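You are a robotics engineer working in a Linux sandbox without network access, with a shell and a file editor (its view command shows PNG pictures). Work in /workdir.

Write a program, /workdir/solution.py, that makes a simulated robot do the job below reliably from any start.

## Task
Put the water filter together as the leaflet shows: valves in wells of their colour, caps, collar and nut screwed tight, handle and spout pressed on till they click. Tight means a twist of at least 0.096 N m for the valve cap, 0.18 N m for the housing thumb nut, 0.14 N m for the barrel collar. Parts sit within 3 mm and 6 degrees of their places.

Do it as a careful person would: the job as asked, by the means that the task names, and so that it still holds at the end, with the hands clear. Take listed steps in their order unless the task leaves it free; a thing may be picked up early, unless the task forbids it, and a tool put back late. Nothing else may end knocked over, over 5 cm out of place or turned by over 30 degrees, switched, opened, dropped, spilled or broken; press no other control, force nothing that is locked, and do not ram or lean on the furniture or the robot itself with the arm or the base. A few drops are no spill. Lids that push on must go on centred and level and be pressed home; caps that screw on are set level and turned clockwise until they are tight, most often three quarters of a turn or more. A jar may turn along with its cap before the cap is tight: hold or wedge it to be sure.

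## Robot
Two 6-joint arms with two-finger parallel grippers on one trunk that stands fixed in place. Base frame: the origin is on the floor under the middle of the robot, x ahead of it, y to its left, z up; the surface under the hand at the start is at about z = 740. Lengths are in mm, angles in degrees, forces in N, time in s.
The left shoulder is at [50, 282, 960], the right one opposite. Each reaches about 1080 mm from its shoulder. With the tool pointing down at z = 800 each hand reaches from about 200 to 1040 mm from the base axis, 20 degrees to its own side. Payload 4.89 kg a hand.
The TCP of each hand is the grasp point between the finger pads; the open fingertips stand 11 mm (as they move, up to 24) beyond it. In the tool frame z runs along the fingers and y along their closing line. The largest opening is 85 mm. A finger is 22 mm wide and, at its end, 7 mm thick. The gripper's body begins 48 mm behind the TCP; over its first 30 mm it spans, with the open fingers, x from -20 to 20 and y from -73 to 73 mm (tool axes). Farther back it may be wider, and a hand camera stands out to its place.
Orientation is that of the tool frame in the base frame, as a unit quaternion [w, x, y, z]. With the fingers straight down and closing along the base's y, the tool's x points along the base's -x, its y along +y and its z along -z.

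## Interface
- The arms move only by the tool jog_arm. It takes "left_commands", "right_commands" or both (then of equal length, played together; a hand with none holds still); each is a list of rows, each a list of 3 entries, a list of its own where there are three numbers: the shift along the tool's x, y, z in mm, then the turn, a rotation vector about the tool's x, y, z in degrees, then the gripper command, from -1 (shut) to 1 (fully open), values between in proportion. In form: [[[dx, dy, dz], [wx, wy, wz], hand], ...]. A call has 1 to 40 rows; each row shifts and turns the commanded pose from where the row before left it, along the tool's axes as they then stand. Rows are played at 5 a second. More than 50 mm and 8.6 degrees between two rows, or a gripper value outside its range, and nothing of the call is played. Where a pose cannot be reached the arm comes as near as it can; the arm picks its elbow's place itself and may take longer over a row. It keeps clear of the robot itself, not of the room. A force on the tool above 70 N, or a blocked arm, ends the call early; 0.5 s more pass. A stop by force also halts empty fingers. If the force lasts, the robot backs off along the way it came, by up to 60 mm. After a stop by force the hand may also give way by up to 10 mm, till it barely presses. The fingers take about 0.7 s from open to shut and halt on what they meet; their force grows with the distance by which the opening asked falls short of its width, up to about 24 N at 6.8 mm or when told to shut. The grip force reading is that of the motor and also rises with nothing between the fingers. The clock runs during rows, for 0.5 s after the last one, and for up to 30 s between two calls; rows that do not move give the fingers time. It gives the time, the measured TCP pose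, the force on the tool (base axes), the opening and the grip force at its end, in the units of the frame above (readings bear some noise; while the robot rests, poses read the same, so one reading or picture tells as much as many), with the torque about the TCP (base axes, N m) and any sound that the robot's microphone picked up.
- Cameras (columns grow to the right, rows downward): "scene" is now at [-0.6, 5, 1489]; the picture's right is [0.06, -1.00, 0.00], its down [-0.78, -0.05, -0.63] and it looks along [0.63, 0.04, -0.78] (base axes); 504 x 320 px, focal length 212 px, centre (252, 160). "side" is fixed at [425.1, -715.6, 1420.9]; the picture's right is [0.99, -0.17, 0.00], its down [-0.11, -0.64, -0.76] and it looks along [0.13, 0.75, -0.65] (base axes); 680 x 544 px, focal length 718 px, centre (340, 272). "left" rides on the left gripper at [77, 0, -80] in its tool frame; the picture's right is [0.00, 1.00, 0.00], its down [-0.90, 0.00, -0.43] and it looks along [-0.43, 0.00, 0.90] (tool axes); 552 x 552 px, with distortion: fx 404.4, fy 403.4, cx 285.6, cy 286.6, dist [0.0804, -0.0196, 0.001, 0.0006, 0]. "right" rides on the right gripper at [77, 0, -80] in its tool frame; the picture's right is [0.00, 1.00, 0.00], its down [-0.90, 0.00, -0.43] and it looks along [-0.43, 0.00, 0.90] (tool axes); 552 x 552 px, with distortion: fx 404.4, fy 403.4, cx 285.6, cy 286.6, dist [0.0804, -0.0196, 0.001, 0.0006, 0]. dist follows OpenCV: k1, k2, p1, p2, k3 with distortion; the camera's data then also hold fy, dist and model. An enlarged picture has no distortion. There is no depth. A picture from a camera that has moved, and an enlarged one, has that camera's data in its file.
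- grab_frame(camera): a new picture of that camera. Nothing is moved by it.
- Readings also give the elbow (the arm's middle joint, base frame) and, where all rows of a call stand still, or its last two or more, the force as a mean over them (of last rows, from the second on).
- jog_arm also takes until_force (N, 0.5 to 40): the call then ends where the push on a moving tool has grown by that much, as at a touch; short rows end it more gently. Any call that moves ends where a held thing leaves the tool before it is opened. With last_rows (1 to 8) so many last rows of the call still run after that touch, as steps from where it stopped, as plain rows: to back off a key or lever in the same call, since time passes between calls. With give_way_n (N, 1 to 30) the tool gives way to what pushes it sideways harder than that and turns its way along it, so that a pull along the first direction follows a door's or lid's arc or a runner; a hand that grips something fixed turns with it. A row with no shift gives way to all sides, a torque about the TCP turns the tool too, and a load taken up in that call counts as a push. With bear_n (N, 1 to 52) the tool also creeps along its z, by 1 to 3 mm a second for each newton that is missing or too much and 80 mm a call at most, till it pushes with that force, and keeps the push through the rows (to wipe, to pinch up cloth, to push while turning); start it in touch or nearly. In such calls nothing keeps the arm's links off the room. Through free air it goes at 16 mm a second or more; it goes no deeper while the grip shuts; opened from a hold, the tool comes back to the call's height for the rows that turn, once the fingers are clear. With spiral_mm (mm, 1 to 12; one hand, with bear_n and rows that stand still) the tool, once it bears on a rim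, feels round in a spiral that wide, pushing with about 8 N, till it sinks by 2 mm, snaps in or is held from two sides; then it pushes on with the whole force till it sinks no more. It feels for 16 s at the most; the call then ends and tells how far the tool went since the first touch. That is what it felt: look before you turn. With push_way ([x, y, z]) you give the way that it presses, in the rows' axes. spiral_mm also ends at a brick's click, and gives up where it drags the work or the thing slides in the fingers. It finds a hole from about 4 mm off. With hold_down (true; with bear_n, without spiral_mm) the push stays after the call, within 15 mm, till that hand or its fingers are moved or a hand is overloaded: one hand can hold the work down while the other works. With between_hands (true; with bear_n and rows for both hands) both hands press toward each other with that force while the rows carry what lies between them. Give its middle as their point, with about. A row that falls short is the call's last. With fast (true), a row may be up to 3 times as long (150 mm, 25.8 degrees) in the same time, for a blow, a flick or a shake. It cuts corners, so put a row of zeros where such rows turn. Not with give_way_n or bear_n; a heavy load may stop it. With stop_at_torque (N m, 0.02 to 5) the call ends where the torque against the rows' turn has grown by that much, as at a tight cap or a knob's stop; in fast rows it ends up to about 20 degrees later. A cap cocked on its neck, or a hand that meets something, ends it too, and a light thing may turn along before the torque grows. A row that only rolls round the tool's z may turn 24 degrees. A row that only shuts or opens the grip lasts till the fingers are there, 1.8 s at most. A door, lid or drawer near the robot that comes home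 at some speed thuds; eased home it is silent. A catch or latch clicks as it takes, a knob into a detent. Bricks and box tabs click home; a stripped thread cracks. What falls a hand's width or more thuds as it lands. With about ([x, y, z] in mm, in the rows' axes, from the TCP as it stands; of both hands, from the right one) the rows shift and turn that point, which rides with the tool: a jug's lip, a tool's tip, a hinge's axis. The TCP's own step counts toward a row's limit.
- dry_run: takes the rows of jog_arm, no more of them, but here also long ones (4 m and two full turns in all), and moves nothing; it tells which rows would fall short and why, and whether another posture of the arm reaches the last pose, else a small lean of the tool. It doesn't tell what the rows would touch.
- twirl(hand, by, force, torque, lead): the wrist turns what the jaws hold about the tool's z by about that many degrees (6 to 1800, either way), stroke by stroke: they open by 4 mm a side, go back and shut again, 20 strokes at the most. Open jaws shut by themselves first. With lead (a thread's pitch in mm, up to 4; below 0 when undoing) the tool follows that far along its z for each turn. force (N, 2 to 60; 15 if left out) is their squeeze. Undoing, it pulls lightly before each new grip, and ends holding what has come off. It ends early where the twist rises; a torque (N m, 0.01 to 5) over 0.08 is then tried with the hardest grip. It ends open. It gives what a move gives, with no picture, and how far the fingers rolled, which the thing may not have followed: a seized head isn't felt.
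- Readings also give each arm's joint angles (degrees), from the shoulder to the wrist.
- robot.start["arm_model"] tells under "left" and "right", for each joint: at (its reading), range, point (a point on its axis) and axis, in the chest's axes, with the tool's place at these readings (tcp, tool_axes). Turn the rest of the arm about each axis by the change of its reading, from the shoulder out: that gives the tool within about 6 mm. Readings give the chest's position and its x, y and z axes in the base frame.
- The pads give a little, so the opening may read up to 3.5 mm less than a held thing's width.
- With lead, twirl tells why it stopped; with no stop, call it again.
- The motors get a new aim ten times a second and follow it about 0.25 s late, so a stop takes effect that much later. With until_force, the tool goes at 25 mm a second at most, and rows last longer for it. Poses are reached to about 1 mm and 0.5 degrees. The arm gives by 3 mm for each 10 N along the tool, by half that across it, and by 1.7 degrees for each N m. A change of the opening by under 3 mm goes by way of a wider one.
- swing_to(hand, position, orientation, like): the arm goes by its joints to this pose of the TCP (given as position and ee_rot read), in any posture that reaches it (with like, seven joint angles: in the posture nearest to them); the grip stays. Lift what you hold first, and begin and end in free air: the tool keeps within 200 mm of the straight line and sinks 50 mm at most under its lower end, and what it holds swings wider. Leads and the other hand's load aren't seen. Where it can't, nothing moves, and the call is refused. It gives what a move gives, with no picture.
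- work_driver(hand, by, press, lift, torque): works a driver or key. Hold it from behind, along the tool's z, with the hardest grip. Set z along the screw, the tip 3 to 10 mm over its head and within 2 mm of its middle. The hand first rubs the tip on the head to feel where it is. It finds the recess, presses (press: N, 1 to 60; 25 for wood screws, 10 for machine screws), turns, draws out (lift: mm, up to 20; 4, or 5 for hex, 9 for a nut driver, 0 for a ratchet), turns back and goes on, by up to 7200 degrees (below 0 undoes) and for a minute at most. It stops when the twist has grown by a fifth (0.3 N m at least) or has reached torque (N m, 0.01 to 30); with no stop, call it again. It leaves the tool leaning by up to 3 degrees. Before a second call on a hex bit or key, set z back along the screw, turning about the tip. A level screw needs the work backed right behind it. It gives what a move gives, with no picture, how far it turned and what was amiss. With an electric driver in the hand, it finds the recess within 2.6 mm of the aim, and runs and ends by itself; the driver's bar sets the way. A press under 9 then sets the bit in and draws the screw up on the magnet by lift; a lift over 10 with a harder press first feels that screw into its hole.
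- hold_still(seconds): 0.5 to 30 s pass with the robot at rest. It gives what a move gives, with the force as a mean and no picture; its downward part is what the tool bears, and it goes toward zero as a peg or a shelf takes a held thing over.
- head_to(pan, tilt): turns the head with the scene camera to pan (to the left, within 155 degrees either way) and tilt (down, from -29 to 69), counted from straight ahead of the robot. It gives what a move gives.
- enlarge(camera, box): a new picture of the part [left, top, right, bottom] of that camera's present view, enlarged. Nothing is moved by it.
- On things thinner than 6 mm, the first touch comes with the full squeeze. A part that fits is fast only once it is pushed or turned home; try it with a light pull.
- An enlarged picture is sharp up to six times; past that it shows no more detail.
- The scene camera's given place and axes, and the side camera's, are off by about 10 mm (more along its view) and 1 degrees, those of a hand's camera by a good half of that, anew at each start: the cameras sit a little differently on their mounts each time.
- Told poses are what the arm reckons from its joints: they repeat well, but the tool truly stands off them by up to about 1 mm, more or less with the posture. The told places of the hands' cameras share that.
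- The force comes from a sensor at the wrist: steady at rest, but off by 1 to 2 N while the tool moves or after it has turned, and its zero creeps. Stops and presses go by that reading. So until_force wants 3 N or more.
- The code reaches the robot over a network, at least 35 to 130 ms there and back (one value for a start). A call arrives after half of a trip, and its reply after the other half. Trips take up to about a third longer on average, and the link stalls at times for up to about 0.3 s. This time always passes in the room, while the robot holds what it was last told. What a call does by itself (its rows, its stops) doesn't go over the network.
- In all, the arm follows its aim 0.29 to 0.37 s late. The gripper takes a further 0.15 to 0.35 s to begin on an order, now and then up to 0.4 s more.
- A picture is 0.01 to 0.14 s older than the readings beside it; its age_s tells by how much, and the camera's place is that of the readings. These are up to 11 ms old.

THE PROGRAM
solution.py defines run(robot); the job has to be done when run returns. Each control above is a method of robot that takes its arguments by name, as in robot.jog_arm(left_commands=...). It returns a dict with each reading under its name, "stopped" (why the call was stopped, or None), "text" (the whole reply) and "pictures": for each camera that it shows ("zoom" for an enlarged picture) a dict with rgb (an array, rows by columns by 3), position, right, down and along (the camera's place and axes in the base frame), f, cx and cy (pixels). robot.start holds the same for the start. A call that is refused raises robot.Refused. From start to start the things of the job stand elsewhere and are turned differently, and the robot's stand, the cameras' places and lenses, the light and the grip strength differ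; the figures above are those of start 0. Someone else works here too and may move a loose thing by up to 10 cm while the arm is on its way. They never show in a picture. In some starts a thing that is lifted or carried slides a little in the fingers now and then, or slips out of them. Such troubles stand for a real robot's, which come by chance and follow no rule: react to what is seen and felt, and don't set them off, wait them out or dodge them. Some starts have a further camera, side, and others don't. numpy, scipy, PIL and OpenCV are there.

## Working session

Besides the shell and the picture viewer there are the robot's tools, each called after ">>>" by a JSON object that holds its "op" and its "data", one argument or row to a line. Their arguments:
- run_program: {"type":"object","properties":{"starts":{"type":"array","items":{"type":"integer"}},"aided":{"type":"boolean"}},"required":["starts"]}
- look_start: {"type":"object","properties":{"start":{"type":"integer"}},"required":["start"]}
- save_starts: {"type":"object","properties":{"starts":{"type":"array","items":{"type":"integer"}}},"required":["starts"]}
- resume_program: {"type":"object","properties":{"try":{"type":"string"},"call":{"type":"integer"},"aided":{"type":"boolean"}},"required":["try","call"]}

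Start 0 reads:
time_s: 0.0
left_position: [635.9, 244.5, 1002.6]
left_ee_rot: [0.0, 0.0, 1.0, 0.0]
left_force: [0.0, 0.0, 0.0]
left_ft_torque: [0.0, 0.0, 0.0]
left_gripper_width: 85.3
left_grip_force: 0.0
left_joint angles: [4.1, 15.7, 0.0, 92.8, 108.6, 90.0, 4.1]
left_elbow: [174.1, 405.0, 1368.9]
right_position: [572.1, -205.6, 1061.2]
right_ee_rot: [-0.001, 0.0, 1.0, 0.001]
right_force: [0.0, 0.0, 0.0]
right_ft_torque: [0.0, 0.0, 0.0]
right_gripper_width: 85.3
right_grip_force: 0.1
right_joint angles: [8.7, 7.4, 0.0, 94.1, 101.5, 89.9, 8.7]
right_elbow: [113.1, -404.9, 1381.0]
chest position: [0.2, 0.1, 960.1]
chest axes: [[1.0, 0.0, 0.0], [0.0, 1.0, 0.0], [0.0, 0.0, 1.0]]
head pan, tilt: [3.4, 51.0]
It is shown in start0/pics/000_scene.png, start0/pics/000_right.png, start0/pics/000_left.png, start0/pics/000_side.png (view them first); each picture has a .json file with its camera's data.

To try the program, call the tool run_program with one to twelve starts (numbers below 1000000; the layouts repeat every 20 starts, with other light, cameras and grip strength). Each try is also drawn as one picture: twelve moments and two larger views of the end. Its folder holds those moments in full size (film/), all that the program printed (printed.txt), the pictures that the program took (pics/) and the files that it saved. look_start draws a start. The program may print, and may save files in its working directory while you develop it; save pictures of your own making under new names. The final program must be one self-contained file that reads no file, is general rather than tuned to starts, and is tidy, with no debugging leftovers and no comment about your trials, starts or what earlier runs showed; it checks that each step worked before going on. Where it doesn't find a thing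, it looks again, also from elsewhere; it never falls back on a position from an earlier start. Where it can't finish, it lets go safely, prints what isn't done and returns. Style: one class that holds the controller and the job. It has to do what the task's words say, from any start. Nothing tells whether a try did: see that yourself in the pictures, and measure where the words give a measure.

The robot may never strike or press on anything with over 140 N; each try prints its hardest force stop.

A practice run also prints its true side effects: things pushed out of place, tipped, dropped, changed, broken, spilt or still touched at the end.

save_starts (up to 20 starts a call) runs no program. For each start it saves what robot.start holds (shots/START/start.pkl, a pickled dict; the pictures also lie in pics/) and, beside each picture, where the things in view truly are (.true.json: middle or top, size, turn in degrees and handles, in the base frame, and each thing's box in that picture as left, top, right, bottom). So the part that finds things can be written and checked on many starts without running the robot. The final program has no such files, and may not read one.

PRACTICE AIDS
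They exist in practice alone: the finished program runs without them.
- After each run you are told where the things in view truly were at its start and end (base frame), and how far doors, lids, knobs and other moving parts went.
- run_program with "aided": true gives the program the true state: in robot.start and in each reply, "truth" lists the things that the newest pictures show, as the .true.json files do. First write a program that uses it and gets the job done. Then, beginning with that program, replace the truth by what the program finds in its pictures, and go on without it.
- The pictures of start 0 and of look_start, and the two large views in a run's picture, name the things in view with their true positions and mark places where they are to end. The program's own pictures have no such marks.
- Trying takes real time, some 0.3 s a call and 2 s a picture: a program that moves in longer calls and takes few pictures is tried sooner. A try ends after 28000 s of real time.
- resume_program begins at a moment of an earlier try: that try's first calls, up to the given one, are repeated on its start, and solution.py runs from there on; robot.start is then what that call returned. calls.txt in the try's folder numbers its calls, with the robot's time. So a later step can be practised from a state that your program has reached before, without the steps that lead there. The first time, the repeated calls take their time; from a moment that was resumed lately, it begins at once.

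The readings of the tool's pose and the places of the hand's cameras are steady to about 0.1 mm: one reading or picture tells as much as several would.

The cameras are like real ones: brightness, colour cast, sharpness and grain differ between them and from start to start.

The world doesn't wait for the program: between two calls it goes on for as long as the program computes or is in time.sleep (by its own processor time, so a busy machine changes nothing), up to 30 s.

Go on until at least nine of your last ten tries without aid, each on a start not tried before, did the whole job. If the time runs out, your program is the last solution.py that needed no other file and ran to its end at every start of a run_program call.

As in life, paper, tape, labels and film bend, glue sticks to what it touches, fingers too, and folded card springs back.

```bash
cd /workdir; ls -laR . | head -50; cat start0/pics/*.json; nproc; free -g; python3 -V; pip list 2>/dev/null
```

```text
.:
total 16
drwxr-xr-x  4 agent agent 4096 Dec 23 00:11 .
drwxr-xr-x 22 root  root  4096 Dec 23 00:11 ..
drwxr-xr-x  2 agent agent 4096 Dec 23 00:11 pics
drwxr-xr-x  3 agent agent 4096 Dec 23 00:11 start0

./pics:
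total 8
drwxr-xr-x 2 agent agent 4096 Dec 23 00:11 .
drwxr-xr-x 4 agent agent 4096 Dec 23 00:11 ..

./start0:
total 12
drwxr-xr-x 3 agent agent 4096 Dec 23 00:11 .
drwxr-xr-x 4 agent agent 4096 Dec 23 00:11 ..
drwxr-xr-x 2 agent agent 4096 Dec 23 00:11 pics

./start0/pics:
total 1604
drwxr-xr-x 2 agent agent   4096 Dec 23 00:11 .
drwxr-xr-x 3 agent agent   4096 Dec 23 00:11 ..
-rw-r--r-- 1 agent agent    266 Jan  1  1970 000_left.json
-rw-r--r-- 1 agent agent 381233 Jan  1  1970 000_left.png
-rw-r--r-- 1 agent agent    271 Jan  1  1970 000_right.json
-rw-r--r-- 1 agent agent 429675 Jan  1  1970 000_right.png
-rw-r--r-- 1 agent agent    193 Jan  1  1970 000_scene.json
-rw-r--r-- 1 agent agent 268925 Jan  1  1970 000_scene.png
-rw-r--r-- 1 agent agent    196 Jan  1  1970 000_side.json
-rw-r--r-- 1 agent agent 529159 Jan  1  1970 000_side.png
{"position": [558.6, 243.5, 1082.0], "right": [-0.0012, 1.0, 0.0002], "down": [0.9028, 0.0011, 0.43], "along": [0.43, 0.0007, -0.9028], "f": 404.4, "cx": 285.6, "cy": 286.6, "fy": 403.4, "dist": [0.0804, -0.0196, 0.001, 0.0006, 0], "model": "radial", "age_s": 0.028}{"position": [495.0, -206.1, 1141.9], "right": [-0.0012, 1.0, 0.0014], "down": [0.9035, 0.0005, 0.4286], "along": [0.4286, 0.0019, -0.9035], "f": 404.4, "cx": 285.6, "cy": 286.6, "fy": 403.4, "dist": [0.0804, -0.0196, 0.001, 0.0006, 0], "model": "radial", "age_s": 0.029}{"position": [-0.6, 5.0, 1489.0], "right": [0.0595, -0.9982, 0.0], "down": [-0.7762, -0.0463, -0.6288], "along": [0.6277, 0.0374, -0.7776], "f": 212.5, "cx": 252.0, "cy": 160.0, "age_s": 0.029}{"position": [425.1, -715.6, 1420.9], "right": [0.9851, -0.172, 0.0], "down": [-0.1119, -0.6409, -0.7594], "along": [0.1306, 0.7481, -0.6506], "f": 718.5, "cx": 340.0, "cy": 272.0, "age_s": 0.047}2
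               total        used        free      shared  buff/cache   available
Mem:               3           0           3           0           0           3
Swap:              0           0           0
Python 3.13.15
```

View /workdir/start0/pics/000_scene.png

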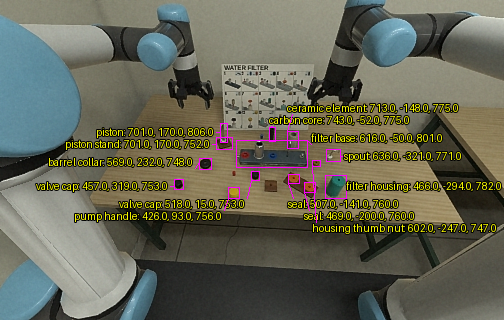

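View /workdir/start0/pics/000_right.png

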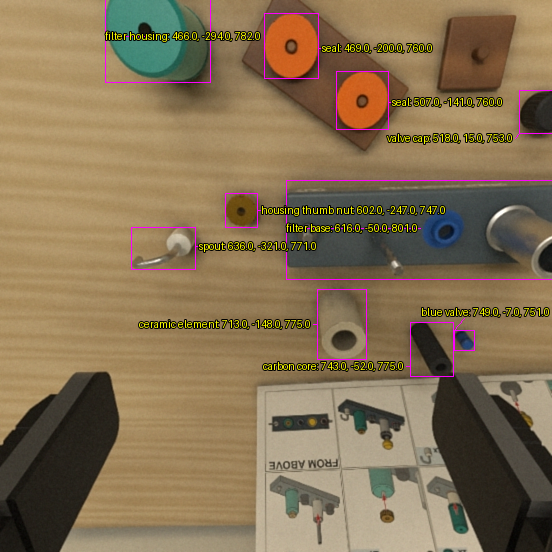

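View /workdir/start0/pics/000_left.png

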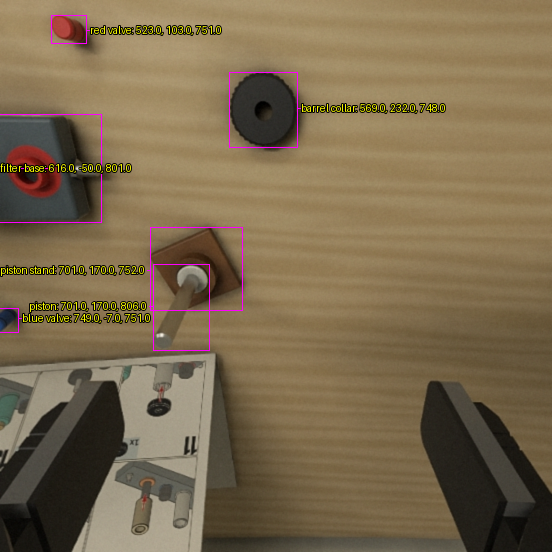

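View /workdir/start0/pics/000_side.png

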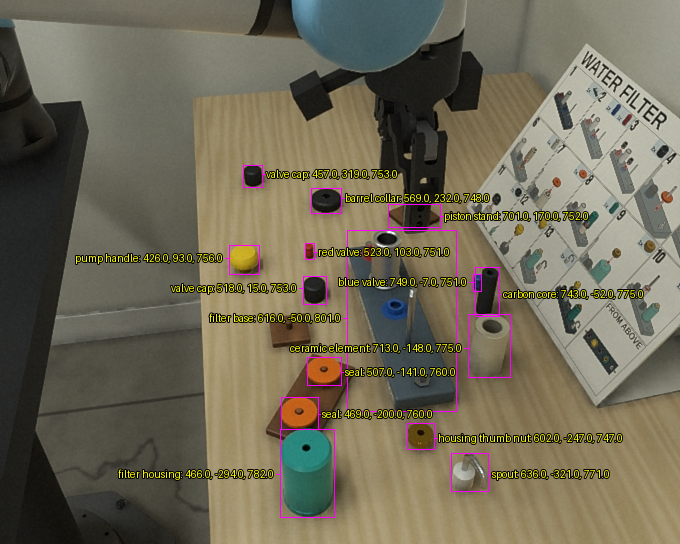

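>>> {"op": "save_starts", "data": {
  "starts": [0,1,2,3,4,5,6,7,8,9,10,11,12,13,14,15,16,17,18,19]
}}

```text
shots/0: start.pkl, pics/000_scene.true.json, pics/000_right.true.json, pics/000_left.true.json, pics/000_side.true.json
shots/1: start.pkl, pics/000_scene.true.json, pics/000_right.true.json, pics/000_left.true.json, pics/000_side.true.json
shots/2: start.pkl, pics/000_scene.true.json, pics/000_right.true.json, pics/000_left.true.json, pics/000_side.true.json
shots/3: start.pkl, pics/000_scene.true.json, pics/000_right.true.json, pics/000_left.true.json, pics/000_side.true.json
shots/4: start.pkl, pics/000_scene.true.json, pics/000_right.true.json, pics/000_left.true.json, pics/000_side.true.json
shots/5: start.pkl, pics/000_scene.true.json, pics/000_right.true.json, pics/000_left.true.json, pics/000_side.true.json
shots/6: start.pkl, pics/000_scene.true.json, pics/000_right.true.json, pics/000_left.true.json, pics/000_side.true.json
shots/7: start.pkl, pics/000_scene.true.json, pics/000_right.true.json, pics/000_left.true.json, pics/000_side.true.json
shots/8: start.pkl, pics/000_scene.true.json, pics/000_right.true.json, pics/000_left.true.json, pics/000_side.true.json
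shots/9: start.pkl, pics/000_scene.true.json, pics/000_right.true.json, pics/000_left.true.json, pics/000_side.true.json
shots/10: start.pkl, pics/000_scene.true.json, pics/000_right.true.json, pics/000_left.true.json, pics/000_side.true.json
shots/11: start.pkl, pics/000_scene.true.json, pics/000_right.true.json, pics/000_left.true.json, pics/000_side.true.json
shots/12: start.pkl, pics/000_scene.true.json, pics/000_right.true.json, pics/000_left.true.json, pics/000_side.true.json
shots/13: start.pkl, pics/000_scene.true.json, pics/000_right.true.json, pics/000_left.true.json, pics/000_side.true.json
shots/14: start.pkl, pics/000_scene.true.json, pics/000_right.true.json, pics/000_left.true.json, pics/000_side.true.json
shots/15: start.pkl, pics/000_scene.true.json, pics/000_right.true.json, pics/000_left.true.json, pics/000_side.true.json
shots/16: start.pkl, pics/000_scene.true.json, pics/000_right.true.json, pics/000_left.true.json, pics/000_side.true.json
shots/17: start.pkl, pics/000_scene.true.json, pics/000_right.true.json, pics/000_left.true.json, pics/000_side.true.json
shots/18: start.pkl, pics/000_scene.true.json, pics/000_right.true.json, pics/000_left.true.json, pics/000_side.true.json
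shots/19: start.pkl, pics/000_scene.true.json, pics/000_right.true.json, pics/000_left.true.json, pics/000_side.true.json
```

```bash
cd /workdir; ls -R shots | head -40; cat shots/0/pics/*scene*.true.json
```

```text
shots:
0
1
10
11
12
13
14
15
16
17
18
19
2
3
4
5
6
7
8
9

shots/0:
pics
start.pkl

shots/0/pics:
000_left.json
000_left.png
000_left.true.json
000_right.json
000_right.png
000_right.true.json
000_scene.json
000_scene.png
000_scene.true.json
000_side.json
000_side.png
000_side.true.json

{"time_s": 0.0, "things": [{"name": "filter base", "centre": [616.0, -50.0, 801.0], "size": [308.0, 75.0, 123.0], "yaw": -89.0, "tilt": 0, "foot_top_z": [740.0, 863.0], "box": [236, 140, 307, 167]}, {"name": "red valve", "centre": [523.0, 103.0, 751.0], "size": [13.0, 13.0, 22.0], "yaw": -133.0, "tilt": 0, "foot_top_z": [740.0, 762.0]}, {"name": "blue valve", "centre": [749.0, -7.0, 751.0], "size": [13.0, 13.0, 22.0], "yaw": -108.0, "tilt": 0, "foot_top_z": [740.0, 762.0]}, {"name": "seal", "centre": [507.0, -141.0, 760.0], "size": [42.0, 42.0, 5.0], "yaw": -123.0, "tilt": 0, "foot_top_z": [758.0, 763.0], "box": [288, 174, 299, 183]}, {"name": "seal", "centre": [469.0, -200.0, 760.0], "size": [42.0, 42.0, 5.0], "yaw": -123.0, "tilt": 0, "foot_top_z": [758.0, 763.0], "box": [304, 182, 315, 192]}, {"name": "carbon core", "centre": [743.0, -52.0, 775.0], "size": [22.0, 22.0, 70.0], "yaw": 64.0, "tilt": 0, "foot_top_z": [740.0, 809.0], "box": [269, 127, 275, 141]}, {"name": "ceramic element", "centre": [713.0, -148.0, 775.0], "size": [42.0, 42.0, 70.0], "yaw": -143.0, "tilt": 0, "foot_top_z": [740.0, 810.0], "box": [287, 131, 298, 148]}, {"name": "filter housing", "centre": [466.0, -294.0, 782.0], "size": [53.0, 53.0, 84.0], "yaw": -79.0, "tilt": 0, "foot_top_z": [740.0, 823.0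], "box": [325, 175, 346, 198]}, {"name": "piston", "centre": [701.0, 170.0, 806.0], "size": [26.0, 26.0, 112.0], "yaw": -65.0, "tilt": 0, "foot_top_z": [750.0, 862.0], "box": [220, 123, 227, 142]}, {"name": "valve cap", "centre": [457.0, 319.0, 753.0], "size": [31.0, 31.0, 27.0], "yaw": -60.0, "tilt": 0, "foot_top_z": [740.0, 767.0], "box": [174, 179, 183, 189]}, {"name": "valve cap", "centre": [518.0, 15.0, 753.0], "size": [31.0, 31.0, 27.0], "yaw": 80.0, "tilt": 0, "foot_top_z": [740.0, 767.0], "box": [251, 171, 259, 180]}, {"name": "housing thumb nut", "centre": [602.0, -247.0, 747.0], "size": [30.0, 30.0, 15.0], "yaw": -63.0, "tilt": 0, "foot_top_z": [740.0, 755.0], "box": [312, 160, 320, 166]}, {"name": "barrel collar", "centre": [569.0, 232.0, 748.0], "size": [49.0, 49.0, 17.0], "yaw": -54.0, "tilt": 0, "foot_top_z": [740.0, 757.0], "box": [199, 158, 211, 169]}, {"name": "pump handle", "centre": [426.0, 93.0, 756.0], "size": [42.0, 42.0, 33.0], "yaw": -54.0, "tilt": 0, "foot_top_z": [740.0, 773.0], "box": [228, 187, 239, 198]}, {"name": "spout", "centre": [636.0, -321.0, 771.0], "size": [50.0, 23.0, 62.0], "yaw": -77.0, "tilt": 0, "foot_top_z": [740.0, 802.0], "box": [326, 149, 340, 161]}, {"name": "piston stand", "centre": [701.0, 170.0, 752.0], "size": [60.0, 60.0, 24.0], "yaw": -65.0, "tilt": 0, "foot_top_z": [740.0, 764.0], "box": [216, 137, 232, 149]}]}
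```

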